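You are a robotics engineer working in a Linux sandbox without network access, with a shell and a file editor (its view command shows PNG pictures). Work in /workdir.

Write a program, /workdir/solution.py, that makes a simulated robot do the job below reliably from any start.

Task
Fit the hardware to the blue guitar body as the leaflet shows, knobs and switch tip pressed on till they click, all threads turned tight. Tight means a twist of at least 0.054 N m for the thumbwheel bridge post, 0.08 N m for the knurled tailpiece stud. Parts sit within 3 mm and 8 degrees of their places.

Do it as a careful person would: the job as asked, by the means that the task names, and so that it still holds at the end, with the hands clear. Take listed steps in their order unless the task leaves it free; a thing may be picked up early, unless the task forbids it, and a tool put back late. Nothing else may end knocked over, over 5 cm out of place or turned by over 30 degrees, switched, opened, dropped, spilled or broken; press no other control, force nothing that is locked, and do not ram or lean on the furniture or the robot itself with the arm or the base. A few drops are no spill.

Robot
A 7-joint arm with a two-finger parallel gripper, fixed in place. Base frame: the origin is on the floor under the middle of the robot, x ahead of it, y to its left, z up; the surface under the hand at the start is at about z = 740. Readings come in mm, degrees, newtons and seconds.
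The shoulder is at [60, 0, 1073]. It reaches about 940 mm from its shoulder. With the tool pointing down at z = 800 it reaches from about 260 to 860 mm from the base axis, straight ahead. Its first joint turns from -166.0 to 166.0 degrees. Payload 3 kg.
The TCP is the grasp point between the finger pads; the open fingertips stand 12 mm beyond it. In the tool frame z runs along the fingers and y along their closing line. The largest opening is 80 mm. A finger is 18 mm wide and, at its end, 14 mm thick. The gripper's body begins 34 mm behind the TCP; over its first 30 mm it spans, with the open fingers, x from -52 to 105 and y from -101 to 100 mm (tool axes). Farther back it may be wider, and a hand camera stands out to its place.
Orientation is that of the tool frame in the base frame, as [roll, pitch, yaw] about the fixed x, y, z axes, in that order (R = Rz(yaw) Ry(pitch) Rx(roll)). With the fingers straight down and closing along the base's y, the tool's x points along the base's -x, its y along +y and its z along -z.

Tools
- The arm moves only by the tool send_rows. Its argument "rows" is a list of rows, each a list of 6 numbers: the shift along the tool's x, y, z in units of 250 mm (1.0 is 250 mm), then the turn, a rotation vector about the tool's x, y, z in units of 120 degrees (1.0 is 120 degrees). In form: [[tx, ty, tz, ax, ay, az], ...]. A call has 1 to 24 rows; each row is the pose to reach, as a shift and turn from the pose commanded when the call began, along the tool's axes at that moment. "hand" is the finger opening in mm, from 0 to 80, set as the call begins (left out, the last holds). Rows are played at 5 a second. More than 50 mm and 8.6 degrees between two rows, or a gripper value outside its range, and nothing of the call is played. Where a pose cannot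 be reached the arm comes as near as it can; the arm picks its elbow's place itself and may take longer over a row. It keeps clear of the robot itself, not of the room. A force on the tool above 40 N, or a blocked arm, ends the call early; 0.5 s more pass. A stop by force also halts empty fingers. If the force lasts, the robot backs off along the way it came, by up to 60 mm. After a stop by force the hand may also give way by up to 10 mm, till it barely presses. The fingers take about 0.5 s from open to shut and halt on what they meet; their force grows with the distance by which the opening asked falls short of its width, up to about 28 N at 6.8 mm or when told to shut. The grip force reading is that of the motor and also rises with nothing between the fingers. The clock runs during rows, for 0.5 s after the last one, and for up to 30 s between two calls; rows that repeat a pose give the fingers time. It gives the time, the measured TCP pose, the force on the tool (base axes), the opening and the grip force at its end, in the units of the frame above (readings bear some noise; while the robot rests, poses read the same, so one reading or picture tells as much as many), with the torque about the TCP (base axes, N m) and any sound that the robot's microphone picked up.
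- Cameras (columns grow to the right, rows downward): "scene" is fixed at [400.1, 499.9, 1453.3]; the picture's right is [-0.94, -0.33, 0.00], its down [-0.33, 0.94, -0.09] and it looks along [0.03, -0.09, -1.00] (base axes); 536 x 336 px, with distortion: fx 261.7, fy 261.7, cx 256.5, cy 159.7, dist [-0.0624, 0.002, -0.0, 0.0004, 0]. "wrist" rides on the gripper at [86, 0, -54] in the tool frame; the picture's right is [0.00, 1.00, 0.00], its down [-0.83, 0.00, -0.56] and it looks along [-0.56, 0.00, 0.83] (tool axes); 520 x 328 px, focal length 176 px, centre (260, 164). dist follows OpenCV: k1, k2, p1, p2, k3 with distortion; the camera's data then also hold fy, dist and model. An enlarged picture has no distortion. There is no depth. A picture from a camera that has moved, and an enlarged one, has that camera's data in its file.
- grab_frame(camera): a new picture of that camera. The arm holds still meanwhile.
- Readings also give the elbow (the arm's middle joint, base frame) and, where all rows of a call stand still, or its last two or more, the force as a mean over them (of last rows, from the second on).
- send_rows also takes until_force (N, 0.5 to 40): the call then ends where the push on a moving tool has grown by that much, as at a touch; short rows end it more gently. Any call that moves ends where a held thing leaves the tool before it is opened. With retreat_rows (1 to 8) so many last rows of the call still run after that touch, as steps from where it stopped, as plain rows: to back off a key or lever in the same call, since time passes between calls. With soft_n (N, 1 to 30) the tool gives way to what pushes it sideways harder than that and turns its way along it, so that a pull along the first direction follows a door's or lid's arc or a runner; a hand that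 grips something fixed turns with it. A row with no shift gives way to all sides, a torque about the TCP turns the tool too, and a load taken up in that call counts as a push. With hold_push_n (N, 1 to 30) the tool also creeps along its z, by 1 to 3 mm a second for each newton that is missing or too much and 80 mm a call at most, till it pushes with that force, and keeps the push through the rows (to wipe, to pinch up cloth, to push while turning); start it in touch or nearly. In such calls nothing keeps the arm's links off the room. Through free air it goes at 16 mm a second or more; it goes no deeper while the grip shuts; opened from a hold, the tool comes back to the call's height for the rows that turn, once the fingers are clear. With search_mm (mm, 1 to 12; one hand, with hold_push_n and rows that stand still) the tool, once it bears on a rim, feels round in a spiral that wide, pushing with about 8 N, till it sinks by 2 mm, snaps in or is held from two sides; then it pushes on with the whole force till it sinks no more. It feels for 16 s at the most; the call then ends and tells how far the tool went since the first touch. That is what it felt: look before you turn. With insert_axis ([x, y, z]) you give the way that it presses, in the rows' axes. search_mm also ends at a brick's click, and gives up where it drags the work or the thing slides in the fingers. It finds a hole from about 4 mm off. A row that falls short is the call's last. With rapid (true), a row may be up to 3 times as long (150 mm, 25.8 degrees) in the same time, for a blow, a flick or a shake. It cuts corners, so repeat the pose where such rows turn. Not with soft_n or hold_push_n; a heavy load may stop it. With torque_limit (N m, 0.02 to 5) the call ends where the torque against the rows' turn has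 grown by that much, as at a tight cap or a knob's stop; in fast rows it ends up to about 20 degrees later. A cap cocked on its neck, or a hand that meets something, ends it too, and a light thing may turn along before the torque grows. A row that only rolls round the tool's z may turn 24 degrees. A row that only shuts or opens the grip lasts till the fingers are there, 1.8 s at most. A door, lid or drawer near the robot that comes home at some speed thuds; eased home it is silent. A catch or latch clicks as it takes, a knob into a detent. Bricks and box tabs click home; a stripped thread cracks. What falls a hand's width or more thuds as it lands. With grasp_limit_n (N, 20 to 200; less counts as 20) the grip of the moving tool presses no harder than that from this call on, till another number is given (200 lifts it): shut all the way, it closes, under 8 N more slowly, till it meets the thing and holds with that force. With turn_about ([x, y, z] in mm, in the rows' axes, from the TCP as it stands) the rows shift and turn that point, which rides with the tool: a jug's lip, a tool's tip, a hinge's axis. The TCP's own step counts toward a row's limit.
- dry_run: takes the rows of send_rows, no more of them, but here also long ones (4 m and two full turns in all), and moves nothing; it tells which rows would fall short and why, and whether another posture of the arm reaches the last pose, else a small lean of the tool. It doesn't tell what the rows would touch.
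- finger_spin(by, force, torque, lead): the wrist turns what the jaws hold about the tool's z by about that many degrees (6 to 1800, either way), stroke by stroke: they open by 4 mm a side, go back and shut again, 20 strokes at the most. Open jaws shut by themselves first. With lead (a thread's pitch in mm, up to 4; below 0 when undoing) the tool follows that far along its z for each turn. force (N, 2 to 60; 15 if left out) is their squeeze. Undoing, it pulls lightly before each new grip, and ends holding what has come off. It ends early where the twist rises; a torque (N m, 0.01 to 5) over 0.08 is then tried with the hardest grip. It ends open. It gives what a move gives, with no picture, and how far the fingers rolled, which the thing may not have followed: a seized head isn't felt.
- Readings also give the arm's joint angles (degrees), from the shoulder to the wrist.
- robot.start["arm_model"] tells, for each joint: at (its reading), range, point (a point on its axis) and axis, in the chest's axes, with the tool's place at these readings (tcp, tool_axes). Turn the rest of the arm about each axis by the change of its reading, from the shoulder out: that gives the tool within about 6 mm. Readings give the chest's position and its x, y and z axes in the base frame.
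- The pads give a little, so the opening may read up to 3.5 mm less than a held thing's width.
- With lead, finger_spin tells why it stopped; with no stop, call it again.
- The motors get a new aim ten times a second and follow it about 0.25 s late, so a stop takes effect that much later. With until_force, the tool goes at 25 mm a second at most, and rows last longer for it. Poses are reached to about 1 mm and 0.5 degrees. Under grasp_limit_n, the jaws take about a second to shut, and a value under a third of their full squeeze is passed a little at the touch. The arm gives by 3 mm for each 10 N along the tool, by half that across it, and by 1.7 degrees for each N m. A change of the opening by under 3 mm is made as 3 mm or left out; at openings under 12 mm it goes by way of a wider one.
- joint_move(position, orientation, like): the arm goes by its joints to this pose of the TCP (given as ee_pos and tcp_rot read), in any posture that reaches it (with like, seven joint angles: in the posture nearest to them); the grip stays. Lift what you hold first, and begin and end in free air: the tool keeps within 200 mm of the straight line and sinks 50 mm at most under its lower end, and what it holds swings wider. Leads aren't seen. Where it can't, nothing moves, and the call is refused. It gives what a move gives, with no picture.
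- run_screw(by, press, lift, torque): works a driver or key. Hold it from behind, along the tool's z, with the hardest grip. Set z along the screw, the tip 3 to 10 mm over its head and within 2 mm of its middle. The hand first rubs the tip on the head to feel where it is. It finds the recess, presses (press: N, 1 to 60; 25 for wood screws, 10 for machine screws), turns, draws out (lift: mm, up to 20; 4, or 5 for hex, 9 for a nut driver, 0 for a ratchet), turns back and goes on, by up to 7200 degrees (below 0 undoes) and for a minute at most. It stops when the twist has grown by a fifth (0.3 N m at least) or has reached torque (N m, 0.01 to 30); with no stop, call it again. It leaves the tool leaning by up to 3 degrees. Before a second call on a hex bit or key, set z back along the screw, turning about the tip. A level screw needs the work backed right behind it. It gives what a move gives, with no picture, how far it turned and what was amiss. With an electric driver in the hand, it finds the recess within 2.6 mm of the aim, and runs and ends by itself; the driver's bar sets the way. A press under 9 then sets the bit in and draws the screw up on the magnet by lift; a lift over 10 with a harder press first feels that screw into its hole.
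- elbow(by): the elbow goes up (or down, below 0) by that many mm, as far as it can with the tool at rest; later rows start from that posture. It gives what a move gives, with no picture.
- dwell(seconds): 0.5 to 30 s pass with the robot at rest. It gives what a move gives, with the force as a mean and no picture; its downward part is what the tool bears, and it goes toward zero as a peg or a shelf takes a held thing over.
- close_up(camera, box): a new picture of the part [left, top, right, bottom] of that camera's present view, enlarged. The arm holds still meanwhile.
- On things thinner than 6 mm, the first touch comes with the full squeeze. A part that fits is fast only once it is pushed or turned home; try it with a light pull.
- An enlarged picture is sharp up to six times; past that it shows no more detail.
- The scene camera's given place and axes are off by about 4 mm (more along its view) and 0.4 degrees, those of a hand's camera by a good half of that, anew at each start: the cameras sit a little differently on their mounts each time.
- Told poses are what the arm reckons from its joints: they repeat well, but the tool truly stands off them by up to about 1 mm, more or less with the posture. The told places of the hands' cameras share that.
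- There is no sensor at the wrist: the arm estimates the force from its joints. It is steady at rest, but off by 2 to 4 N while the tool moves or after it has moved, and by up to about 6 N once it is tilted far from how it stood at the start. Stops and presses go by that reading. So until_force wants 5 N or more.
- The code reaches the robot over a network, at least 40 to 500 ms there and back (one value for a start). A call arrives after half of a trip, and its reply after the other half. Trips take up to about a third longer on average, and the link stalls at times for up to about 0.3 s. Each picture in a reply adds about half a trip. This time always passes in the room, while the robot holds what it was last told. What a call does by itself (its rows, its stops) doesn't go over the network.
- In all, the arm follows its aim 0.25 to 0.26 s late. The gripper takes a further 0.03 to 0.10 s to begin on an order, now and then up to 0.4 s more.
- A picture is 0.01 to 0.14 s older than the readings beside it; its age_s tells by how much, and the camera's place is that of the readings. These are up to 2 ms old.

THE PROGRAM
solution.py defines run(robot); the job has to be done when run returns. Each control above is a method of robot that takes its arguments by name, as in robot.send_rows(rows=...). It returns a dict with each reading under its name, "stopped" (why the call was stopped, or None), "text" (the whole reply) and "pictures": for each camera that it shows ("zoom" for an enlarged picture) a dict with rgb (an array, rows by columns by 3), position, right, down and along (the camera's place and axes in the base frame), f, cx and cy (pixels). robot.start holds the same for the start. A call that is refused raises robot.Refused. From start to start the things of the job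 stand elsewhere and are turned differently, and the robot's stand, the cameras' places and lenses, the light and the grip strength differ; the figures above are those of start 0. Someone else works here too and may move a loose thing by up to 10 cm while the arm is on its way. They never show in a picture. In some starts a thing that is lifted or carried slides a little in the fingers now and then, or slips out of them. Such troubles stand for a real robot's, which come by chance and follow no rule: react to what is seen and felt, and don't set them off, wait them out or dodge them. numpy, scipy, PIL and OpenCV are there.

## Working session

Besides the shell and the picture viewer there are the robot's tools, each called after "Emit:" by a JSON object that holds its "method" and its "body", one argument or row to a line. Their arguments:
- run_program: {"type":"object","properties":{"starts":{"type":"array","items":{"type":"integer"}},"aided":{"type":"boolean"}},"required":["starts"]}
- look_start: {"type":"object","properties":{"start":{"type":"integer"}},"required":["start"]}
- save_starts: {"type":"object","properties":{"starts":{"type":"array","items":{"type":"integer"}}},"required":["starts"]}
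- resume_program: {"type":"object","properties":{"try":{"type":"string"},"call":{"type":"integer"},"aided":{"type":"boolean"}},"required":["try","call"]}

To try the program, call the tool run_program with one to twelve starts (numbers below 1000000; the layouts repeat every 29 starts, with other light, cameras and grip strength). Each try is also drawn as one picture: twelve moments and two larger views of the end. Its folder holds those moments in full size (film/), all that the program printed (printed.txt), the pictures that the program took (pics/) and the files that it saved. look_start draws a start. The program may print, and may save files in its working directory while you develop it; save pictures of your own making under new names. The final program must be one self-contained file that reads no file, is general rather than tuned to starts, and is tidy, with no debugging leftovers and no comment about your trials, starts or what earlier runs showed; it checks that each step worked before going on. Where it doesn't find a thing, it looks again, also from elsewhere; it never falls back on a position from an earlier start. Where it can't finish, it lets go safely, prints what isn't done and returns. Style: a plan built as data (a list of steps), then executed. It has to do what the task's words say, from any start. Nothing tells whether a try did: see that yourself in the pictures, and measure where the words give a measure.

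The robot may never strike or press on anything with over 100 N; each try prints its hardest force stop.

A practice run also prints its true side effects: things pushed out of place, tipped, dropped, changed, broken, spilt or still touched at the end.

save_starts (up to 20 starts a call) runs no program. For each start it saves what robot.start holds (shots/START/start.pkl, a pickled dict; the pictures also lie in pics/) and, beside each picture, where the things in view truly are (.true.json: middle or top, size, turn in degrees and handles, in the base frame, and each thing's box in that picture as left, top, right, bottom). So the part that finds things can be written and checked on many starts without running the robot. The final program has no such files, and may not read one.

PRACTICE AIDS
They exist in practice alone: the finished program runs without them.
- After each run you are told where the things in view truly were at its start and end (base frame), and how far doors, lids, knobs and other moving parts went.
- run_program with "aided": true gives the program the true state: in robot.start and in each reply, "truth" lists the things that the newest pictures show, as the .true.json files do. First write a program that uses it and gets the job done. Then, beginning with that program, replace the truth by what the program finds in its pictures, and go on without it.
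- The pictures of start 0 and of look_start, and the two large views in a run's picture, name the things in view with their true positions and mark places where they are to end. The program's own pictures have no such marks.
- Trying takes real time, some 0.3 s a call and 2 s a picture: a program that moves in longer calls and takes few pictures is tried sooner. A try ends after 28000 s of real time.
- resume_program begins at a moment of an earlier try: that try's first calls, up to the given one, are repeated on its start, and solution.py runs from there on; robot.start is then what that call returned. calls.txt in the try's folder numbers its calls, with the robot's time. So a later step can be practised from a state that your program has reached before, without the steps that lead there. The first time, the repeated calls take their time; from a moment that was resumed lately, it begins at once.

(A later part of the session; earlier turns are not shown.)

```bash
cd /workdir; cat src/70_grasp.py src/80_hands.py
```

```text
# ---------------------------------------------------------------------------
# Choosing a grip, and a place to let go.
# ---------------------------------------------------------------------------

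# From roomy to cramped: the play between each finger and the part, the margin to other things, and the cost.
ROOMINESS = ((7, 6, 0), (7, 4, 0.4), (4.5, 4, 0.9), (4.5, 2, 1.6), (2.5, 2, 2.6), (2.5, 1, 3.8))
PITCHES, ROLLS = np.arange(-180, 180, 7.5), (0, 10, -10, 20, -20, 30, -30)
APPROACH = 45
PAD_REACH = np.array([6.5, np.inf, 10.8])


def release_opening(width):
    return min(max(width + 6, 12), 80)


def gripped(hold, spin, pitch, roll=0.0):
    """The tool's pose in the frame of a part that it holds."""
    return shift(*hold.at) @ turn(Y, -hold.rolled) @ upright(spin, pitch) @ turn(X, roll) @ shift(z=-hold.depth)


@dataclass(eq=False)
class Station:
    """Where a held part is to be let go, with the arm's posture there."""

    place: np.ndarray
    joints: np.ndarray
    cost: float


@dataclass(eq=False)
class Grasp:
    """Where the fingers close on a part, and where they put it down if this grip does not suit its seat."""

    tool: np.ndarray
    held: Thing
    hold: Hold
    opening: float
    away: np.ndarray
    grounded: bool
    cost: float
    joints: np.ndarray = None
    parking: Station = None


class Planner:
    """Plans round everything on the bench but the given things. With whim, it also tries second-best ways."""

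    def __init__(self, arm, bench, without=(), whim=0.0):
        self.arm, self.bench, self.relief = arm, bench, bench.relief(without)
        self.whim, self.chance = whim, np.random.default_rng(int(arm.reading["t"]))

    def candidates(self, kind, place, to_seat):
        """Grips on a part with what they are for (a tilt to put it down at, or None for its seat), cheapest first."""
        found = []
        for hold in kind.holds:
            angles = np.array(list(itertools.product(hold.spins, PITCHES, ROLLS)))
            spin, pitch, roll = angles.T
            axes = Rotation.from_euler("xyz", np.c_[180 + roll, -pitch, spin], degrees=True).as_matrix()
            axes = (place @ turn(Y, -hold.rolled))[:3, :3] @ axes
            side, down = np.degrees(np.arcsin(np.clip(-axes[:, 2, 1:], -1, 1))).T
            side, lean = np.abs(side), 90 - down
            cost = hold.cost + np.abs(roll) / 8 + lean / 45 + side / 15 + self.whim * self.chance.random(len(angles))
            suits_seat = (-16 < pitch) & (pitch < 53) & to_seat & hold.final
            purposes = [(None, 0.06 * np.abs(pitch) + 0.5 * (pitch != 0), suits_seat)]
            for tilt in {sign * rest for rest in kind.rests for sign in (1, -1)} - {-180}:
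                over = (pitch - tilt + 180) % 360 - 180
                effort = 4 + abs(tilt) / 18 + np.abs(over) / 90 + np.maximum(over - 45, -over - 30).clip(0) / 12
                turnable = (spin % 180 == 0) | kind.round | (tilt == 0)
                purposes.append((tilt, effort, (-46 < over) & (over < 76) & turnable))
            for tilt, effort, allowed in purposes:
                found += [(cost[k] + effort[k], hold, tuple(angles[k]), tilt)
                          for k in np.flatnonzero(allowed & (lean < 76) & (side < 35))]
        return sorted(found, key=lambda candidate: candidate[0])

    def grasp(self, part, seats=()):
        """The best grip on a part, or None. Without seats, the part is only to be put out of the way."""
        kind, place = KINDS[part.name], part.place
        if kind.round:
            place = pose(place[:3, 3]) @ turn(Z, heading(place[:3, 2])) @ turn(Y, tilt_of(place))
        afloat = self.relief.gap(apply(place, kind.shape.at))
        afloat = afloat if abs(afloat) < 2.5 else 0.0
        ground = np.clip(afloat / 2, -0.7, 0.7)
        place = shift(z=ground - afloat) @ place

        @functools.cache
        def closing(hold, angles):
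            return self.closing(Thing(kind.shape, place, kind.name), hold, *angles, ground)

        @functools.cache
        def posture(grasp):
            return self.posture(grasp.tool, grasp.away)

        @functools.cache
        def ending(hold, spin, pitch, lift, tilt):
            held = Thing(kind.shape, inverse(gripped(hold, spin, pitch) @ shift(lift[0], 0, lift[1])), kind.name)
            if tilt is None:
                return self.seating(held, hold.width, seats, 3.8)
            return self.parking(held, hold, tilt, part.centre, on_guitar=bool(len(seats)))

        best, lowest, deadline = None, np.inf, time.process_time() + 25
        for cost, hold, angles, tilt in self.candidates(kind, place, bool(len(seats))):
            if cost > lowest - 0.3 or time.process_time() > deadline - 20 * (best is not None):
                break
            grasp = closing(hold, angles)
            if grasp is None or cost + grasp.cost > lowest:
                continue
            joints = posture(grasp)
            if joints is None:
                continue
            lift = tuple(np.round((0, hold.depth) - apply(grasp.held.place, hold.at)[::2]))
            station = ending(hold, 0 if kind.round else angles[0], angles[1], lift, tilt)
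            total = cost + grasp.cost + self.effort(joints) + (station.cost if station else np.inf)
            if total < lowest:
                best, lowest = grasp, total
                best.joints, best.parking = joints, None if tilt is None else station
        return best

    def closing(self, part, hold, spin, pitch, roll, ground):
        """The grasp for one way of gripping a part, drawn back as far as its surroundings ask, or None."""
        tool = part.place @ gripped(hold, spin, pitch, roll)
        up = unit(tool[2, :3] * (1, 0, 1))
        away = tool[:3, :3] @ up
        path = np.array([pose(distance * away) @ tool for distance in (0, 8, 20, APPROACH)])
        contact = hold.depth * Z
        most = min((PAD_REACH + np.sign(up) * contact)[::2] / np.maximum(np.abs(up[::2]), 1e-6))
        most -= hold.width / 2 * abs(np.sin(np.radians(roll)))
        hand = (self.relief.gap(apply_each(path, HAND_POINTS), 5).min() - ground) / away[2]
        if hand + most < 1.5:
            return None
        options = []
        for play, margin, cost in ROOMINESS:
            opening = min(max(hold.width + 2 * play, 12), 80)
            gap = min(self.relief.gap(apply_each(path, finger_points(opening)), margin).min(),
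                      self.relief.gap(apply(tool, finger_points(hold.width))))
            need = max((1.4 + ground - gap) / away[2], 3 - hand, min(most, 0))
            lift = min(need, most)
            cost += 0.3 * abs(need) + 2 * (need - lift) + max(12 - hand - lift, 0) / 6
            if need < most + 2.2:
                options.append((cost, opening, lift, need - lift))
        for cost, opening, lift, short in sorted(options):
            grip = gripped(hold, 0 if KINDS[part.name].round else spin, pitch) @ pose(lift * up)
            held = Thing(part.shape, inverse(grip), part.name)
            points = apply(inverse(tool) @ part.place, part.shape.at) - lift * up
            if not in_fingers_way(apply(held.place, part.shape.at), opening, hold.width) and not any(
                    in_fingers_way(points - distance * up, opening, opening - 2) for distance in (0, 5, 10, 20)):
                return Grasp(pose(lift * away) @ tool, held, hold, opening, away, short > 0.8, cost)
        return None

    def rolling(self, part):
        """For a long part on its side or back: the shut fingers' pose, their posture and a stroke that rolls it on.

        The fingertips drag its front edge down or, if it leans backwards, push it up from behind. Without room: None.
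        """
        roll = np.degrees(np.arctan2(-part.place[2, 0], part.place[2, 2]))
        if abs(roll) < 75 or not any(hold.rolled for hold in KINDS[part.name].holds):
            return None
        points, run, options = apply(part.place, part.shape.at), np.linspace(0, 22, 16), []
        bottom, top = points[:, 2].min(), points[:, 2].max()
        for way, yaw in itertools.product((1, -1) if abs(roll) > 165 else (np.sign(roll),), (0, 180)):
            ahead = way * unit(np.cross(Z, part.place[:3, 1]))
            along = (points[points[:, 2] > top - 6] - part.centre) @ ahead
            if 120 < abs(roll) < 165:
                start, depth, rises = along.min() - 11.5, 7, 0.7 * (run - 3).clip(0)
            else:
                start, depth, rises = along.max() + 4, 3, -(2 + run * (0.1 if abs(roll) < 120 else 0.5)).clip(max=8)
            at = part.centre + start * ahead + (top + 12 - depth - part.centre[2]) * Z
            path = np.array([pose(at + distance * ahead) @ upright(heading(ahead) + yaw) for distance in (0, 12, 24)])
            if (max(self.relief.under(points + distance * ahead, 3).max() for distance in (0, 10, 20)) < bottom + 2.5
                    and self.relief.under(part.centre + 35 * ahead) > bottom - 12
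                    and self.relief.gap(apply_each(path, np.vstack([HAND_POINTS, finger_points(0)])), 4).min() > 4
                    and (joints := self.posture(path[0])) is not None):
                options.append((path[0], joints, np.outer(run, ahead) + np.outer(rises, Z)))
        return min(options, key=lambda option: self.effort(option[1]), default=None)

    def posture(self, tool, away=Z):
        """A posture for a tool pose from which the arm can also draw back, or None."""
        joints = self.arm.posture(tool, self.relief, at_a_pinch=True)
        usable = joints is not None and self.arm.kinematics.solve(pose(APPROACH * away) @ tool, joints) is not None
        return joints if usable else None

    def effort(self, joints):
        kinematics = self.arm.kinematics
        room = np.minimum(joints - kinematics.low, kinematics.high - joints).min()
        contortion = abs(joints[2]) / 40 + max(abs(joints[4]) - 30, 0) / 60
        return abs(joints[6] - self.arm.joints[6]) / 600 + max(15 - room, 0) / 20 + contortion

    def roomy(self, held, width, places, costs, margin, slack):
        """Those of the places, the cheap ones first, at which the hand has room to let go of a part."""
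        order = np.argsort(costs + self.whim * self.chance.random(len(costs)))
        for chunk in np.array_split(order, len(order) // 300 + 1):
            tools = places[chunk] @ inverse(held.place)
            for points in (HAND_POINTS[::15], HAND_POINTS):
                hand = self.relief.gap(apply_each(tools, points), 5)
                chunk, tools, hand = (values[hand > 4 - slack] for values in (chunk, tools, hand))
            points = apply_each(tools, finger_points(release_opening(width)))
            tips, round_about = self.relief.gap(points, margin), self.relief.gap(points, 5)
            short = np.maximum(0.5 - tips, 4 - hand).clip(0)
            hemmed_in = (tips.clip(max=1) - round_about).clip(0, 2)
            totals = costs[chunk] + short / 2 + (12 - hand).clip(0) / 6 + hemmed_in / 4
            yield from [(places[chunk[k]], totals[k]) for k in np.argsort(totals) if short[k] <= slack][:24]

    def stations(self, held, places, tries):
        """Those of the first few places (with their costs) that the arm can bring a held part to."""
        for place, cost in itertools.islice(places, tries):
            joints = self.posture(place @ inverse(held.place))
            if joints is not None:
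                yield Station(place, joints, cost + self.effort(joints))

    def seating(self, held, width, seats, slack, wrist=None):
        """The best way round for a held part on its seat, or None; wrist is a wish for the last joint's angle."""
        places = self.roomy(held, width, np.array(seats), np.zeros(len(seats)), 1, slack + self.whim)
        return min(self.stations(held, places, 24), default=None,
                   key=lambda station: station.cost + (0 if wrist is None else abs(station.joints[6] - wrist) / 120))

    @functools.lru_cache(maxsize=1)
    def spots(self, radius):
        """Free, level spots for a part: on the mat and on the bare top of the guitar, and how crowded each is."""
        bench, relief = self.bench, self.relief
        half = bench.mat.shape.solids[0].points.max(0)
        spots = apply(bench.mat.place, lattice((half[0] - 45, half[1] - 45, 0), 10.0))
        spots[:, 2] = relief.under(spots)
        x, y, z = apply(inverse(bench.guitar), spots).T
        bare = (np.abs(z) < 0.5) & ((np.abs(y) > 55 + radius) | (x < -115 - radius))
        rim = relief.under(spots[:, None] + level(circle(radius + 3, sides=12), 0)).min(1)
        free = np.maximum(relief.under(spots, radius + 8) - spots[:, 2], spots[:, 2] - rim) < 0.5
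        spots = spots[free & (bare | (spots[:, 2] < TABLE + 10))]
        return spots, (relief.under(spots, radius + 35) - spots[:, 2]).clip(0, 15) / 15

    def parking(self, held, hold, tilt, near, on_guitar=True):
        """A place to put a held part down at a tilt, from which it can be taken up in a better grip, or None."""
        shape, lying = held.shape, turn(Y, hold.rolled)
        lying = turn(Y, tilt) @ turn(Z, -heading(apply(lying, held.place[1, :3])) - 90) @ lying @ pose(-shape.centre)
        lying = shift(z=-apply(lying, shape.corners)[:, 2].min()) @ lying
        spots, crowding = self.spots(int(shape.radius))
        raised = spots[:, 2] > TABLE + 20
        costs = (crowding + np.linalg.norm(spots - near, axis=1) / 600 + 3 * raised * bool(hold.rolled)
                 + (np.abs(np.linalg.norm(spots[:, :2], axis=1) - 580) - 120).clip(0) / 100)
        chosen = [*np.flatnonzero(~raised)[np.argsort(costs[~raised])[:600:4]], *np.flatnonzero(raised & on_guitar)]
        attitudes = np.array([turn(Z, yaw) @ lying for yaw in range(0, 360, 15)])
        places = np.array([pose(spot) for spot in spots[chosen]])[:, None] @ attitudes
        places = self.roomy(held, hold.width, places.reshape(-1, 4, 4), costs[chosen].repeat(len(attitudes)), 4, 2)

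        def handy(place):
            axis = place[:3, 2] if tilt % 180 else place[:3, :3] @ held.place[0, :3]
            again = pose(apply(place, shape.centre)) @ upright(heading(axis), -30 if tilt else 0) @ shift(z=-6)
            return self.relief.gap(apply(again, HAND_POINTS), 8) > 4 and self.posture(again) is not None

        stations = self.stations(held, (option for option in itertools.islice(places, 200) if handy(option[0])), 40)
        return min(itertools.islice(stations, 8), default=None, key=lambda station: station.cost)


# ---------------------------------------------------------------------------
# Taking parts up and putting them down.
# ---------------------------------------------------------------------------

class Hands:
    """Finds loose parts, takes them up and puts them down."""

    def __init__(self, robot):
        self.arm, self.bench = Arm(robot), Bench()
        self.eyes = Eyes(self.arm, self.bench)
        self.hold, self.whim = None, 0.0
        self.tried, self.last_seen = collections.Counter(), {}

    def planner(self, *without):
        return Planner(self.arm, self.bench, without, self.whim)

    def find(self, kind):
        """Picks out a loose part of a kind and measures how it lies, or gives None if it is not where it was.

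        A part that has got onto the guitar comes first, since it may be in the way there.
        """
        bench = self.bench
        if bench.missing(kind) > 0 and (kind.name in self.last_seen or not self.loose(kind)):
            self.eyes.seek(kind, self.last_seen.pop(kind.name, None))
        if not self.loose(kind):
            bench.decoys.clear()
            raise Trouble(f"no {kind.name} can be found")
        part = min(self.loose(kind), key=lambda part: (
            part.centre[2] < bench.top - 6, self.tried[part] // 3, tilt_of(part.place)))
        self.tried[part] += 1
        with contextlib.suppress(Unreachable):
            if self.eyes.inspect(part):
                return part
        bench.decoys.append(part)
        return self.lose(part)

    def loose(self, kind):
        return [part for part in self.bench.loose if part.name == kind.name]

    def lose(self, part):
        print(f"The {part.name} is not where it was.")
        self.bench.remove(part)
        self.last_seen[part.name] = part.centre

    def lying_on(self, part):
        """A loose part that would be lifted along with this one, or None."""
        points = apply(part.place, part.shape.at)
        for other in self.neighbours(part, 0):
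            covered = (Relief([other], TABLE).under(points) > points[:, 2] + 3).mean()
            if covered > 0.02 and other.centre[2] > part.centre[2]:
                return other
        return None

    def neighbours(self, part, apart):
        """The loose parts that may come within a distance of this one, the nearest first."""
        def distance(other):
            return np.linalg.norm(other.centre - part.centre) - other.shape.radius - part.shape.radius
        others = (other for other in self.bench.loose if other is not part)
        return sorted((other for other in others if distance(other) < apart), key=distance)

    def make_room(self, part, seats):
        """Puts one of a part's neighbours elsewhere: one that lies on it, or one that is in the hand's way."""
        over = self.lying_on(part)
        others = [over] if over else sorted(
            self.neighbours(part, 100), key=lambda other: self.planner(part, other).grasp(part, seats) is None)
        if not any(map(self.set_aside, others)):
            raise Trouble(f"there is no way to grip the {part.name}")

    def set_aside(self, part):
        """Puts a part elsewhere, and tells whether it is gone from its place."""
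        if not self.eyes.inspect(part):
            self.lose(part)
        elif not self.lying_on(part) and (grasp := self.planner(part).grasp(part)):
            self.pick(part, grasp)
            self.park(grasp.parking)
        return part not in self.bench.loose

    def pick(self, part, grasp):
        arm, planned = self.arm, part.place
        note("pick", part.name, round(tilt_of(part.place)), "w", grasp.hold.width, grasp.hold.at, grasp.opening, "cost", round(grasp.cost, 1), "tool", grasp.tool[2, :3].round(2), "held", grasp.held.place[:3, 2].round(2), grasp.held.place[:3, 3].round(1), "park", grasp.parking and round(tilt_of(grasp.parking.place)))
        arm.travel(pose(APPROACH * grasp.away) @ grasp.tool, grasp.joints, self.bench.airspace())
        arm.grip(grasp.opening)
        if not self.eyes.glance(part):
            raise Trouble(f"the {part.name} does not show under the fingers")
        tool = part.place @ inverse(planned) @ grasp.tool
        arm.slide(pose(32 * grasp.away) @ tool, 15)
        for force in (6, 8):
            if not arm.feel(pose(-2 * grasp.grounded * grasp.away) @ tool, 2.5, force) or arm.off(tool) < 2.5:
                break
        else:
            raise Trouble(f"the fingers met something on their way to the {part.name}")
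        offset = (inverse(arm.tool) @ tool)[:3, 3] * (1, 0, 1)
        self.close_on(part, pose(offset) @ grasp.held.place, grasp.hold, 5 if grasp.parking else 2.5)
        if arm.feel(shift(z=30) @ arm.tool, 4, 14):
            self.release()
            raise Trouble(f"the {part.name} is stuck")

    def close_on(self, part, place, hold, slack=2.5):
        """Shuts the fingers on a part at a place in the tool's frame. Askew, it may be wider by the slack."""
        self.arm.grip(0)
        if not max(hold.width - 4, 1) < self.arm.width < hold.width + slack:
            raise Trouble(f"the fingers did not get a proper hold of the {part.name}")
        self.bench.remove(part)
        self.arm.held, self.hold = Thing(part.shape, place, part.name), hold

    def roll_over(self, part, tool, joints, stroke):
        """Rolls a long part onto its next side with a stroke of the shut fingertips."""
        arm = self.arm
        note("roll", part.name, part.place[2, :3].round(2))
        arm.travel(shift(z=33) @ tool, joints, self.bench.airspace())
        arm.grip(0)
        arm.feel(tool, 2)
        arm.follow([pose(offset) @ arm.tool for offset in stroke])
        part.place = pose(stroke[-1] * (0.55, 0.55, 0)) @ part.place
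        self.rise()
        arm.grip(80)

    def park(self, station):
        """Puts the held part down."""
        arm = self.arm
        arm.travel(shift(z=25) @ station.place @ inverse(arm.held.place), station.joints, self.bench.airspace())
        self.eyes.check_grip()
        tool = station.place @ inverse(arm.held.place)
        arm.slide(shift(z=8) @ tool, 10)
        arm.feel(shift(z=-5) @ tool, 1.5)
        self.release()

    def let_go(self):
        """Opens the fingers, and gives the part that they held."""
        part, self.arm.held = self.arm.load, None
        self.bench.loose.append(part)
        self.arm.grip(release_opening(self.hold.width))
        return part

    def release(self):
        part = self.let_go()
        self.rise()
        return part

    def rise(self, height=40):
        return self.arm.feel(shift(z=height) @ self.arm.tool, 5, 12)

    def come_clear(self, on_the_spot=False):
        """Gets the hand empty and up, from wherever a step was broken off."""
        arm = self.arm
        if not arm.held:
            arm.grip(arm.width + 6)
        stuck = arm.tool[2, 3] < TABLE + 130 and self.rise()
        if arm.held and not stuck:
            station = None if on_the_spot else self.resting_place()
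            if station:
                return self.park(station)
            arm.feel(shift(z=TABLE - arm.tool[2, 3]) @ arm.tool, 3)
        if arm.held:
            self.release()

    def resting_place(self):
        """A place near by where the held part can be put down without turning it far, or None."""
        arm, planner = self.arm, self.planner()
        pitch = np.degrees(np.arctan2(arm.held.place[0, 2], -arm.held.place[2, 2]))
        tilts = {sign * rest for rest in KINDS[arm.held.name].rests for sign in (1, -1)}
        for tilt in sorted(tilts, key=lambda tilt: abs((pitch - tilt + 170) % 360 - 180))[:3]:
            station = planner.parking(arm.held, self.hold, tilt, arm.tool[:3, 3])
            if station:
                return station
        return None
```

```bash
cd /workdir; cat src/85_fitting.py src/90_plan.py
```

```text
# ---------------------------------------------------------------------------
# Fitting parts to the guitar.
# ---------------------------------------------------------------------------

@dataclass
class Thread:
    """A part's thread, and how the fingers turn it. Heights are the TCP's over the guitar's top."""

    pitch: float
    tight: float
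    running: Hold
    running_height: float
    knurl: float
    knurl_height: float


@dataclass(eq=False)
class Step:
    """A part's way to its seat. The heights are those of its underside as it meets the seat and when it is home."""

    part: str
    seat: tuple
    method: str
    meets: float
    home: float
    thread: Thread = None
    around: str = None


STROKE, STROKE_START = 280, -190


class Fitter(Hands):
    """Carries out the steps of the plan. A step names its method: lay, screw, hook or press."""

    def __init__(self, robot):
        super().__init__(robot)
        self.seated, self.done = {}, set()

    def carry_out(self, step):
        """Fits one part, and checks that it sits as it should."""
        self.arm.clicked = False
        part = getattr(self, step.method)(step, self.seated.get(step) or self.fetch(step))
        if not self.verify(step, part):
            raise Trouble(f"the {step.part} does not sit as it should")
        self.count_in(step, part)
        self.done.add(step)

    def count_in(self, step, part):
        """Notes that a part is on its seat and moves with the guitar."""
        self.bench.remove(part)
        self.bench.fitted.append(part)
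        self.seated[step] = part

    def check_again(self, step):
        """Looks at a fitted part again, and counts it as loose if it has come off its seat."""
        part = self.seated[step]
        if not self.verify(step, part):
            self.done.remove(step)
            self.bench.remove(self.seated.pop(step))
            self.bench.loose.append(part)

    def seats(self, step, height):
        """The part's places at a height over its seat, for all the ways round in which it fits (guitar's frame)."""
        place = shift(*step.seat, height)
        for part in self.bench.fitted:
            if part.name == step.around:
                inner = inverse(self.bench.guitar) @ part.place
                place = shift(*inner[:2, 3], height) @ turn(Z, heading(inner[:3, 0]))
        return np.array([place @ turn(Z, yaw) for yaw in KINDS[step.part].yaws])

    def loose_seats(self, step):
        """The places at which the grip that brought a part has to be able to let go of it (base frame)."""
        return self.bench.guitar @ self.seats(step, step.meets - 3.5 if step.thread else step.home)

    def error(self, step, part):
        """How far a part is beside its seat, over it, and turned from it."""
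        place, seats = inverse(self.bench.guitar) @ part.place, self.seats(step, step.home)
        angle = tilt_of(place) if KINDS[step.part].round else min(
            np.linalg.norm(rotation_vector(inverse(seat) @ place)) for seat in seats)
        return np.linalg.norm(place[:2, 3] - step.seat), place[2, 3] - step.home, angle

    def sits(self, step, part):
        beside, over, angle = self.error(step, part)
        return beside < 2.5 and -2.2 < over < 2.8 and angle < 6

    def verify(self, step, part):
        """Looks at a part on its seat, from further sides if need be, and tells whether it sits well."""
        place = inverse(self.bench.guitar) @ part.place
        seat = max(self.seats(step, step.home), key=lambda seat: seat[:3, 0] @ place[:3, 0])
        for turned in (0, 90, 120):
            part.place = self.bench.guitar @ seat
            if self.eyes.confirm(part, turned) > 0.3 and self.sits(step, part):
                part.place = shift(z=-self.error(step, part)[1]) @ part.place
                return True
        return False

    def engaged(self, step, part):
        """Whether a part stands on its seat, so that it needs no lifting."""
        beside, _, angle = self.error(step, part)
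        return beside < 2.5 and angle < 10 if step.method in ("screw", "press") else self.sits(step, part)

    def fallen_home(self, step):
        """Looks whether a missing part has got onto the step's seat by itself, and gives it if so."""
        part = Thing(KINDS[step.part].shape, self.bench.guitar @ self.seats(step, step.home)[0], step.part)
        if self.eyes.confirm(part, 0) > 0.45 and self.engaged(step, part):
            self.last_seen.pop(step.part, None)
            self.bench.loose.append(part)
            return part
        return None

    def clear_seat(self, step):
        """Takes away other parts that lie on a seat or close by."""
        seat = Relief([Thing(KINDS[step.part].shape, self.bench.guitar @ self.seats(step, step.meets)[0])], 0)
        for part in list(self.bench.loose):
            if part.name != step.part and seat.under(apply(part.place, part.shape.at), 15).any():
                self.set_aside(part)

    def fetch(self, step):
        """Takes a part in a grip that suits its seat. Gives it instead if it already stands on that seat."""
        kind = KINDS[step.part]
        self.clear_seat(step)
        for _ in range(10):
            if self.bench.missing(kind) > 0 and (part := self.fallen_home(step)):
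                return part
            if (part := self.find(kind)) is None:
                continue
            if self.engaged(step, part):
                return part
            planner, free, seats = self.planner(part), not self.lying_on(part), self.loose_seats(step)
            if free and (rolling := planner.rolling(part)):
                self.roll_over(part, *rolling)
            elif free and (grasp := planner.grasp(part, seats)):
                self.pick(part, grasp)
                if grasp.parking is None:
                    return None
                self.park(grasp.parking)
            else:
                self.make_room(part, seats)
        raise Trouble(f"the {step.part} could not be got into a good grip")

    def over(self, seat, height):
        """The tool pose that has the held part at a height over a seat."""
        return self.bench.guitar @ shift(z=height - seat[2, 3]) @ seat @ inverse(self.arm.held.place)

    @property
    def height(self):
        return (inverse(self.bench.guitar) @ self.arm.load.place)[2, 3]

    def present(self, step):
        """Holds the part over its seat, measures the two, and gives the seat turned as the part will sit."""
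        arm, bench = self.arm, self.bench
        wrist = STROKE_START if step.thread and tilt_of(arm.held.place) > 176 else None
        station = self.planner().seating(arm.held, self.hold.width, self.loose_seats(step), 6.5, wrist)
        if station is None:
            raise Trouble(f"the hand has no room at the seat of the {step.part}")
        seat, relief, views = inverse(bench.guitar) @ station.place, bench.airspace(), []
        reach = np.ptp(arm.held.shape.corners, axis=0)[:2] / 2 + 28
        marks, high = apply(bench.guitar, box((*step.seat, 8), *reach, 8)), self.over(seat, max(40, step.meets + 25))
        for offset in ((0, 60, 0), (0, 60, 30), (60, 0, 10), (-60, 0, 10), (0, 0, 60)):
            aside = pose(apply(turn(Z, heading(high[:3, 1])), np.multiply(offset, (1, -1, 1)))) @ high
            joints = arm.kinematics.solve(aside, station.joints)
            if joints is not None and np.abs(joints - station.joints).max() < 30 and arm.clear(relief, joints, 5):
                arm.travel(aside, joints, relief)
                views.append(arm.picture(marks))
                arm.slide(high, 20)
                break
        else:
            arm.travel(high, station.joints, relief)
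        arm.slide(self.over(seat, step.meets + 14), 15)
        self.eyes.check_grip()
        self.eyes.register([*views, arm.picture(marks)], seat[:3, 3], step.around)
        return seat

    def lower(self, seat, meets, depth, forces=(6, 9)):
        """Lowers the held part onto a seat till it bears, or the fingertips do."""
        arm = self.arm
        arm.feel(self.over(seat, meets + 4), 4, 9)
        for force in forces:
            touched = arm.feel(self.over(seat, depth - 4), 1.5, force)
            tips = apply(inverse(self.bench.guitar) @ arm.tool, finger_points(12))[:, 2].min()
            if not touched or self.height < depth + 1.5 or tips < 1.5:
                break
        note("lowered", (inverse(self.bench.guitar @ seat) @ self.arm.load.place)[:2, 3].round(1), round(self.height, 1))

    def feel_round(self):
        """Lets the held part search for its hole."""
        down = [float(value) for value in -self.arm.tool[2, :3]]
        self.arm.call("send_rows", rows=[[0.0] * 6] * 4, hold_push_n=9, search_mm=3.5, insert_axis=down)
        note("searched", round(self.height, 1))

    def lay(self, step, part):
        """Lays a part into or over its seat."""
        if part:
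            return part
        for attempt in range(3):
            seat = self.present(step)
            self.lower(seat, step.meets, step.home)
            if attempt and self.height > step.home + 4:
                self.feel_round()
            if self.height < step.home + 4:
                return self.release()
            self.rise(30)
        raise Trouble(f"the {step.part} does not go onto its seat")

    def hook(self, step, part):
        """Sets a part down behind its studs, takes it up just a little, and slides it onto them."""
        if part:
            return part
        arm = self.arm
        for _ in range(2):
            seat = self.present(step)
            behind = shift(-20, 0, -seat[2, 3]) @ seat
            arm.slide(self.over(behind, step.meets + 10), 10)
            self.lower(behind, 2, 0)
            part = self.let_go()
            x, y, _ = (inverse(self.bench.guitar) @ part.place)[:3, 3]
            self.close_on(part, inverse(arm.tool) @ self.bench.guitar @ shift(x, y), self.hold)
            for lift in (3.0, 3.6, 2.4, 4.2):
                arm.slide(self.over(behind, lift), 3)
                target = self.over(shift(0.5) @ seat, lift)
                for force in (6, 8):
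                    if not arm.feel(target, 1.5, force) or arm.off(target) < 2:
                        return self.release()
                note("hook short", arm.off(target))
            arm.slide(self.over(behind, lift), 4)
            self.rise(30)
        raise Trouble(f"the {step.part} does not slide onto its studs")

    def press(self, step, part):
        """Puts a part on its shaft and presses it on till it clicks."""
        arm = self.arm
        for _ in range(3 * (part is None)):
            seat = self.present(step)
            self.lower(seat, step.meets, step.home, (6, 11))
            if self.height > step.meets - 3:
                self.feel_round()
            if self.height < step.meets - 3:
                if not arm.clicked:
                    arm.feel(shift(z=step.home - self.height - 9) @ arm.tool, 1, 22)
                note("pressed", round(self.height, 1), arm.clicked)
                part = self.release()
                break
            self.rise(30)
        if part is None:
            raise Trouble(f"the {step.part} does not go onto its shaft")
        if not arm.clicked:
            self.press_from_above(step, part)
        if arm.clicked:
            self.count_in(step, part)
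        return part

    def press_from_above(self, step, part):
        arm, top = self.arm, part.shape.corners[:, 2].max() + 12
        self.come_over(step, step.meets + top + 5, 0)
        for force in (24, 32):
            if not arm.clicked:
                lowest = self.bench.guitar[2, 3] + step.home + top - 14
                arm.feel(shift(z=lowest - arm.tool[2, 3]) @ arm.tool, 1.2, force)
                note("top pressed", round(arm.tool[2, 3] - self.bench.guitar[2, 3] - top, 1), arm.clicked)
                self.rise(8)
        self.rise()

    def come_over(self, step, height, opening, yaws=range(0, 360, 15), wrist=None):
        """Brings the empty, upright tool to a height over a seat, and gives its pose in the guitar's frame."""
        arm, relief, options = self.arm, self.bench.airspace(), []
        for yaw in yaws:
            tool = shift(*step.seat, height) @ upright(yaw)
            joints = arm.posture(self.bench.guitar @ tool, relief, at_a_pinch=True)
            if joints is not None:
                options.append((abs(joints[6] - (arm.joints[6] if wrist is None else wrist)), tool, joints))
        if not options:
            raise Unreachable(f"the arm cannot get over the {step.part}")
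        _, tool, joints = min(options, key=lambda option: option[0])
        arm.travel(self.bench.guitar @ tool, joints, relief)
        arm.grip(opening)
        return tool

    def reach_down(self, step, height, opening, **wishes):
        """Lowers the open fingers round a part on its seat, and gives the tool's pose there."""
        tool = self.bench.guitar @ shift(z=-28) @ self.come_over(step, height + 28, opening, **wishes)
        for force in (7, 9):
            if not self.arm.feel(tool, 2.5, force) or self.arm.off(tool) < 2.5:
                return tool
        raise Trouble(f"the fingers met something on their way to the {step.part}")

    def screw(self, step, part):
        """Starts a threaded part in its bushing, runs it down and turns it tight."""
        if step not in self.seated:
            part = self.start_thread(step, part)
            self.count_in(step, part)
        for _ in range(3):
            self.run_down(step, max(self.error(step, part)[1], 0) + 1.7)
            part.place = self.bench.guitar @ shift(*step.seat, step.home)
            if self.tighten(step, part):
                return part
        raise Trouble(f"the {step.part} does not come tight")

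    def start_thread(self, step, part):
        """Turns a part into its bushing till the thread holds it. A slanting grip is changed for an upright one."""
        arm, hold = self.arm, step.thread.running
        for attempt in range(4):
            if part is None:
                self.lower(self.present(step), step.meets, step.meets - 4.5, (6, 7))
                if attempt:
                    self.feel_round()
                if (angle_between(arm.tool[:3, 2], -Z) > 4 or abs(arm.joints[6] - STROKE_START) > 25
                        or self.hold.width != hold.width):
                    part = self.release()
            if part:
                bottom = np.clip(self.error(step, part)[1] + step.home, step.home, step.meets)
                height = max(bottom + hold.at[2] + hold.depth, step.thread.running_height)
                self.reach_down(step, height, hold.width + 12, wrist=STROKE_START)
                self.close_on(part, inverse(arm.tool) @ self.bench.guitar @ shift(*step.seat, bottom), hold)
            if self.thread_takes():
                return self.release()
            part = None
            self.rise(30)
        raise Trouble(f"the thread of the {step.part} does not take")

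    def thread_takes(self):
        """Turns the held part under a light push, and tries it with a light pull."""
        arm = self.arm
        arm.call("send_rows", rows=[[0.0] * 6] * 6, hold_push_n=4.5)
        for _ in range(2):
            arm.roll(STROKE / 2, 0)
        before = arm.tool[2, 3]
        arm.call("send_rows", rows=[[0.0, 0.0, -step / 250, 0.0, 0.0, 0.0] for step in (2.0, 4.0)])
        rise = arm.tool[2, 3] - before
        note("pull", round(rise, 1), arm.reading["contact_force"])
        arm.call("send_rows", rows=[[0.0, 0.0, 3.0 / 250, 0.0, 0.0, 0.0]])
        return rise < 1.3

    def run_down(self, step, travel):
        """Spins a started part down by so many mm, or till the fingers slip on it."""
        arm, thread = self.arm, step.thread
        opening = max(thread.running.width + 8, 12)
        tool = self.reach_down(step, thread.running_height, opening, wrist=STROKE_START)
        for stroke in range(int(np.ceil(travel / (thread.pitch * STROKE / 360)))):
            if stroke:
                arm.roll(-STROKE, opening, 22)
            if arm.off(tool) > 0.7:
                arm.slide(tool)
            arm.roll(STROKE, 0, 15)
            note("stroke", apply(inverse(self.bench.guitar), arm.tool[:3, 3]).round(1), arm.reading["contact_force"], arm.width)
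            if abs(arm.width - thread.running.width) > 3:
                raise Trouble(f"the fingers missed the {step.part}")
        arm.grip(opening)
        self.rise(25)

    def roomiest(self, step, part, height, opening):
        """The yaws at which the open fingers have the most room to roll 20 degrees each way round a seated part."""
        relief, yaws = self.bench.relief([part]), np.arange(0, 360, 5)
        tools = np.array([self.bench.guitar @ shift(*step.seat, height) @ upright(yaw) for yaw in yaws])
        points = apply_each(tools, finger_points(opening))
        crowding = ndimage.maximum_filter1d(sum(relief.gap(points, margin) < 0 for margin in range(6)), 9, mode="wrap")
        return yaws[crowding == crowding.min()]

    def tighten(self, step, part):
        """Turns a part by its knurl till the fingers slip, and tells whether the twist has reached its measure."""
        arm, thread = self.arm, step.thread
        opening = thread.knurl + 6
        yaws = self.roomiest(step, part, thread.knurl_height, opening) + 20
        tool = self.reach_down(step, thread.knurl_height, opening, yaws=yaws, wrist=-65)
        for _ in range(2):
            arm.roll(40, 0)
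            if abs(arm.width - thread.knurl) > 3:
                raise Trouble(f"the fingers missed the {step.part}")
            arm.roll(-40, opening)
        arm.roll(10, opening)
        stopped = arm.call("finger_spin", by=20, force=60, torque=1.15 * thread.tight, lead=thread.pitch)["stopped"]
        note("twist", stopped, arm.reading.get("fingers rolled"))
        arm.slide(tool, 5, hand=opening)
        arm.roll(40, 0)
        arm.grip(opening)
        self.rise(30)
        return "twist" in str(stopped)


# ---------------------------------------------------------------------------
# The plan, in the leaflet's order.
# ---------------------------------------------------------------------------

STUD_THREAD = Thread(pitch=1.25, tight=0.08, running=STUD_HOLDS[0], running_height=18.5, knurl=14.8, knurl_height=15.5)
POST_THREAD = Thread(pitch=0.8, tight=0.054, running=POST_HOLDS[0], running_height=23.3, knurl=16.7, knurl_height=13.8)

PLAN = [
    Step("black humbucker", BRIDGE_CAVITY, "lay", meets=0, home=-18),
    Step("cream humbucker", NECK_CAVITY, "lay", meets=0, home=-18),
    Step("ring", BRIDGE_CAVITY, "lay", meets=9.5, home=0, around="black humbucker"),
    Step("ring", NECK_CAVITY, "lay", meets=9.5, home=0, around="cream humbucker"),
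    *[Step("stud", seat, "screw", meets=0, home=-8.7, thread=STUD_THREAD) for seat in STUD_BUSHINGS],
    *[Step("post", seat, "screw", meets=0, home=-7, thread=POST_THREAD) for seat in POST_BUSHINGS],
    Step("bridge", (-48.5, 0), "lay", meets=17, home=5),
    Step("tailpiece", (-95.5, 0), "hook", meets=15, home=1.6),
    *[Step("gold knob", seat, "press", meets=12, home=1.7) for seat in VOLUME_SHAFTS],
    *[Step("black knob", seat, "press", meets=12, home=1.7) for seat in TONE_SHAFTS],
    Step("washer", SWITCH, "lay", meets=18, home=0),
    Step("tip", SWITCH, "press", meets=18, home=9.5),
]
EASILY_SHIFTED = "ring", "bridge", "tailpiece"
ATTEMPTS = 7
MISHAPS = Trouble, ArithmeticError, LookupError, ValueError, cv2.error


def recover(fitter, trouble, attempt):
    """Frees the hand after a mishap and, if mishaps go on, looks at everything afresh."""
    for effort in range(4):
        print(f"Trouble: {trouble}.")
        if isinstance(trouble, Dropped):
            fitter.lose(trouble.part)
        try:
            fitter.come_clear(on_the_spot=effort > 1)
            return fitter.eyes.start_afresh() if attempt in (2, 4) else fitter.eyes.measure_guitar()
        except MISHAPS as further:
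            trouble = further


def achieve(fitter, step):
    """Carries out a step, trying again after mishaps, and tells whether it is done."""
    for attempt in range(ATTEMPTS):
        fitter.whim = 0.7 * attempt
        try:
            fitter.carry_out(step)
            return True
        except MISHAPS as trouble:
            recover(fitter, trouble, attempt)
    return False


def recheck(fitter, step):
    """Fits a part again if later work has shifted it."""
    with contextlib.suppress(*MISHAPS):
        fitter.check_again(step)
    return step in fitter.done or achieve(fitter, step)


def run(robot):
    fitter = Fitter(robot)
    try:
        fitter.eyes.get_bearings()
        if all(achieve(fitter, step) for step in PLAN):
            all(recheck(fitter, step) for step in PLAN if step.part in EASILY_SHIFTED)
    except MISHAPS as trouble:
        print(f"Trouble: {trouble}.")
    with contextlib.suppress(*MISHAPS):
        if fitter.arm.held:
            fitter.come_clear(on_the_spot=True)
        fitter.rise(80)
    undone = [step.part for step in PLAN if step not in fitter.done]
    print(f"Not done: {', '.join(undone)}." if undone else "All the hardware is fitted.")
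```

```bash
cd /workdir; cat /tmp/t1.py; cat dev/lib.py; cat dev/final.sh; cat dev/build.sh; ls runs | tail -8; sed -n 36,70p src/50_arm.py
```

```text
exec(open('/workdir/dev/lib.py').read())
D=tryof('032_start55'); v=viewof(D,206); b=benchof(v.state); arm=armat('032_start55',1110,D)
p=[q for q in b.loose if q.name=='tailpiece'][0]; print(p.centre.round(),tilt_of(p.place),np.hypot(*p.centre[:2]))
r=b.relief(); m=r.widened[0]/10-740; x0,y0=np.int32(p.centre[:2]-r.ORIGIN); im=np.uint8(np.clip(np.sqrt(m[x0-300:x0+300,y0-300:y0+300].clip(0))*22,0,255)).T[::-1]
save('/tmp/o.png',np.dstack([im]*3))
P=Planner(arm,b,[p]); k=KINDS['tailpiece']; C=P.candidates(k,p.place,True); print(len(C))
cnt=collections.Counter(); ex=[]
for cost,hold,ang,tilt in C:
    g=P.closing(Thing(k.shape,p.place,k.name),hold,*ang,0)
    if g is None: cnt['closing']+=1; continue
    j=arm.posture(g.tool,P.relief,at_a_pinch=True)
    if j is None: cnt['posture',len(list(arm.kinematics.postures(g.tool,True)))]+=1; ex.append((round(cost,1),hold.at,ang,g.tool[:3,3].round(),g.tool[:3,2].round(2))); continue
    if P.posture(g.tool,g.away) is None: cnt['back']+=1; continue
    cnt['ok']+=1
print(cnt); [print(e) for e in ex[:8]]
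print([(t.name,t.place[:3,3].round(),round(heading(t.place[:3,0]))) for t in b.others])
import sys, glob, pickle, time
def note(*a): pass
sys.path.insert(0,'/workdir/dev')
from pio import *
for _f in sorted(glob.glob('/workdir/src/*.py')):
    exec(compile(open(_f).read(),_f,'exec'))
def draw(view, items, zoom=1, color=(255,0,0)):
    im=cv2.resize(view.rgb,None,fx=zoom,fy=zoom,interpolation=cv2.INTER_CUBIC) if zoom!=1 else view.rgb.copy()
    for shape,place in items:
        c,px,n,s=view.outline(shape,place)
        for p in px:
            q=np.round((p+.5)*zoom-.5).astype(int); cv2.circle(im,tuple(int(v) for v in q),1 if zoom>1 else 0,color,-1)
    return im
def ortho(view, frame, xr, yr, res):
    xs=np.arange(xr[0],xr[1],1/res); ys=np.arange(yr[1],yr[0],-1/res)
    G=np.dstack([*np.meshgrid(xs,ys),np.zeros((len(ys),len(xs)))])
    px,_=view.project(apply(frame,G))
    return cv2.remap(view.rgb,px.astype(np.float32),None,cv2.INTER_CUBIC), view.inside(px)
def loadlog(d):
    D=pickle.load(open(glob.glob(f'/workdir/runs/{d}*/log.pkl')[0],'rb'))
    for t,q,r in D['pics']: q['rgb']=cv2.imdecode(q.pop('jpg'),1)
    return D
RUN={s:('013' if s in(0,6) else '014')+'_start%d/'%s for s in (0,1,2,3,5,6,8,9,10,13,15,16,18,19)}
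def loadrun(s):
    D=pickle.load(open(f'/workdir/runs/{RUN[s]}log.pkl','rb')); D['views']=[]
    for t,q,r in D['pics']:
        q['rgb']=cv2.imdecode(q.pop('jpg'),1); T=pose(r['ee_pos'],Rotation.from_euler('xyz',r['tcp_rot'],degrees=True).as_matrix())
        D['views'].append((t,View.of(q,D['corr'],[Thing(fingers(round(max(r['width'],0),1)),T),Thing(PALM,T)])))
    b=[t for t in D['things'] if t['name']=='BODY'][0]; D['B']=pose([*b['centre'][:2],784])@turn(Z,b['yaw'])@shift(0,3)
    D['get']=lambda *k:[v for t,v in D['views'] if isinstance(t,str) and t in k]
    P=[(t[1],v) for t,v in D['views'] if not isinstance(t,str)]; D['parts']=[(P[i][0],[P[i][1],P[i+1][1]]) for i in range(0,len(P),2)]
    return D
KN={'hbC':'cream humbucker','hbB':'black humbucker','ring':'ring','tail':'tailpiece','bridge':'bridge','wash':'washer','kG':'gold knob','kB':'black knob','stud':'stud','post':'post','tip':'tip'}
def loadbench(s,D):
    F=pickle.load(open('/workdir/dev/furn.pkl','rb'))[s]; b=Bench(); b.palette=Palette(D['get']('over')[0]); b.mat=Thing(mat(*F[1]),F[0]); b.guitar=F[2]
    b.others=[Thing(LEAFLET if k<0 else BOARDS[k],P,n) for P,n,k in F[3]]
    return b
def truths(D):
    return [t for t,_ in D['parts']]
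def cmp(part,T):
    c=[(np.linalg.norm(part.centre-t['centre']),t) for t in T if KN[t['name']]==part.name]
    if not c: return 999,None
    return min(c,key=lambda x:x[0])
def tryof(d):
    D=pickle.load(open(f'/workdir/runs/{d}/log.pkl','rb')); return D
def benchof(S):
    b=Bench(); b.mat=Thing(mat(*S['mat'][1]),S['mat'][0]); b.guitar=S['guitar']; b.others=[Thing(LEAFLET if k<0 else BOARDS[k],P,n) for n,P,k in S['others']]
    b.loose=[Thing(KINDS[n].shape,P,n) for n,P in S['loose']]; b.fitted=[Thing(KINDS[n].shape,P,n) for n,P in S['fitted']]; return b
def viewof(D,k):
    "k counts from 1 as in the notes"
    n,q,r,S=D['pics'][k-1]; q=dict(q); q['rgb']=cv2.imdecode(q.pop('jpg'),1)[...,::-1].copy(); T=pose(r['ee_pos'],Rotation.from_euler('xyz',r['tcp_rot'],degrees=True).as_matrix())
    sc=[Thing(fingers(round(max(r['width'],0),1)),T),Thing(PALM,T)]
    if S and S['held']: sc.append(Thing(KINDS[S['held'][0]].shape,T@S['held'][1],S['held'][0]))
    v=View.of(q,S['corr'] if S else np.eye(4),sc); v.tool=T; v.state=S; return v
def paletteof(D):
    return Palette(viewof(D,1))
class FakeRobot:
    def __init__(s,start): s.start=start
def armat(run,call=None,D=None):
    "an Arm standing as after that call of the run"
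    import re
    st=pickle.load(open('/workdir/shots/0/start.pkl','rb')); D=D or tryof(run); st={**D['start'],'pictures':st['pictures']}; arm=Arm(FakeRobot(st))
    if call:
        l=open(f'/workdir/runs/{run}/mycalls.txt').read().split('\n')[call-1]; m=re.search(r"\} (\[[^]]*\]) (\[[^]]*\]) F\S+ \S+ \S+ w(\S+) q(\[[^]]*\])",l)
        arm.reading={**st,'ee_pos':eval(m[1]),'tcp_rot':eval(m[2]),'width':float(m[3]),'joint angles':eval(m[4]),'t':float(l.split()[1][1:])}
    return arm
cd /workdir; cat src/*.py | grep -v '^\s*note(' > solution.py; python -c "import solution" && wc -l solution.py; awk 'length>120{print NR": "$0}' solution.py; grep -n 'note(\|note ' solution.py
cd /workdir; cat src/*.py dev/devrun.py $1 > solution.py; python -c "import solution" && python -m pyflakes solution.py 2>/dev/null; wc -l solution.py
031_start1
031_start4
032_start49
032_start50
032_start52
032_start53
032_start55
032_start56
        self.points, self.axes = apply(chest, model["point"]), unit(np.array(model["axis"]) @ chest[:3, :3].T)
        self.tool = chest @ pose(model["tcp"], Rotation.from_matrix(np.transpose(model["tool_axes"])).as_matrix())

    def forward(self, joints):
        """The tool's pose, and a point and the direction of each joint's axis."""
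        turns = Rotation.from_rotvec(self.axes * (joints - self.rest)[:, None], degrees=True).as_matrix()
        chain, points, axes = np.eye(4), np.empty((7, 3)), np.empty((7, 3))
        for k, (point, axis, rotation) in enumerate(zip(self.points, self.axes, turns)):
            points[k], axes[k] = apply(chain, point), chain[:3, :3] @ axis
            chain = chain @ pose(point - rotation @ point, rotation)
        return chain @ self.tool, points, axes

    def solve(self, target, joints, tidy=0.0, margin=4.0):
        """Joint angles for a tool pose, starting from the given ones; tidy pulls the elbow upright."""
        low, high = self.low + margin, self.high - margin
        joints = np.clip(np.array(joints, float), low, high)
        for step in range(60):
            tool, points, axes = self.forward(joints)
            error = np.r_[target[:3, 3] - tool[:3, 3], 4 * rotation_vector(target @ inverse(tool))]
            settling = tidy and step < 25
            if np.linalg.norm(error) < 0.5 and not settling:
                return joints
            jacobian = np.vstack([np.radians(np.cross(axes, tool[:3, 3] - points)).T, 4 * axes.T])
            room = np.minimum(joints - low, high - joints)
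            outward = (joints - (low + high) / 2) * (jacobian.T @ error) > 0
            free = np.where((room < 1e-6) & outward, 1e-3, 1.0)
            solver = (jacobian * free).T @ np.linalg.inv((jacobian * free) @ jacobian.T + 0.05 * np.eye(6))
            change = solver @ error
            if settling:
                wish = np.sign((low + high) / 2 - joints) * 0.5 * np.maximum(22 - room, 0)
                wish[2] -= tidy * joints[2]
                change += wish - solver @ (jacobian @ wish)
            joints = np.clip(joints + change * min(1.0, 25 / np.abs(change).max()), low, high)
        return None
```

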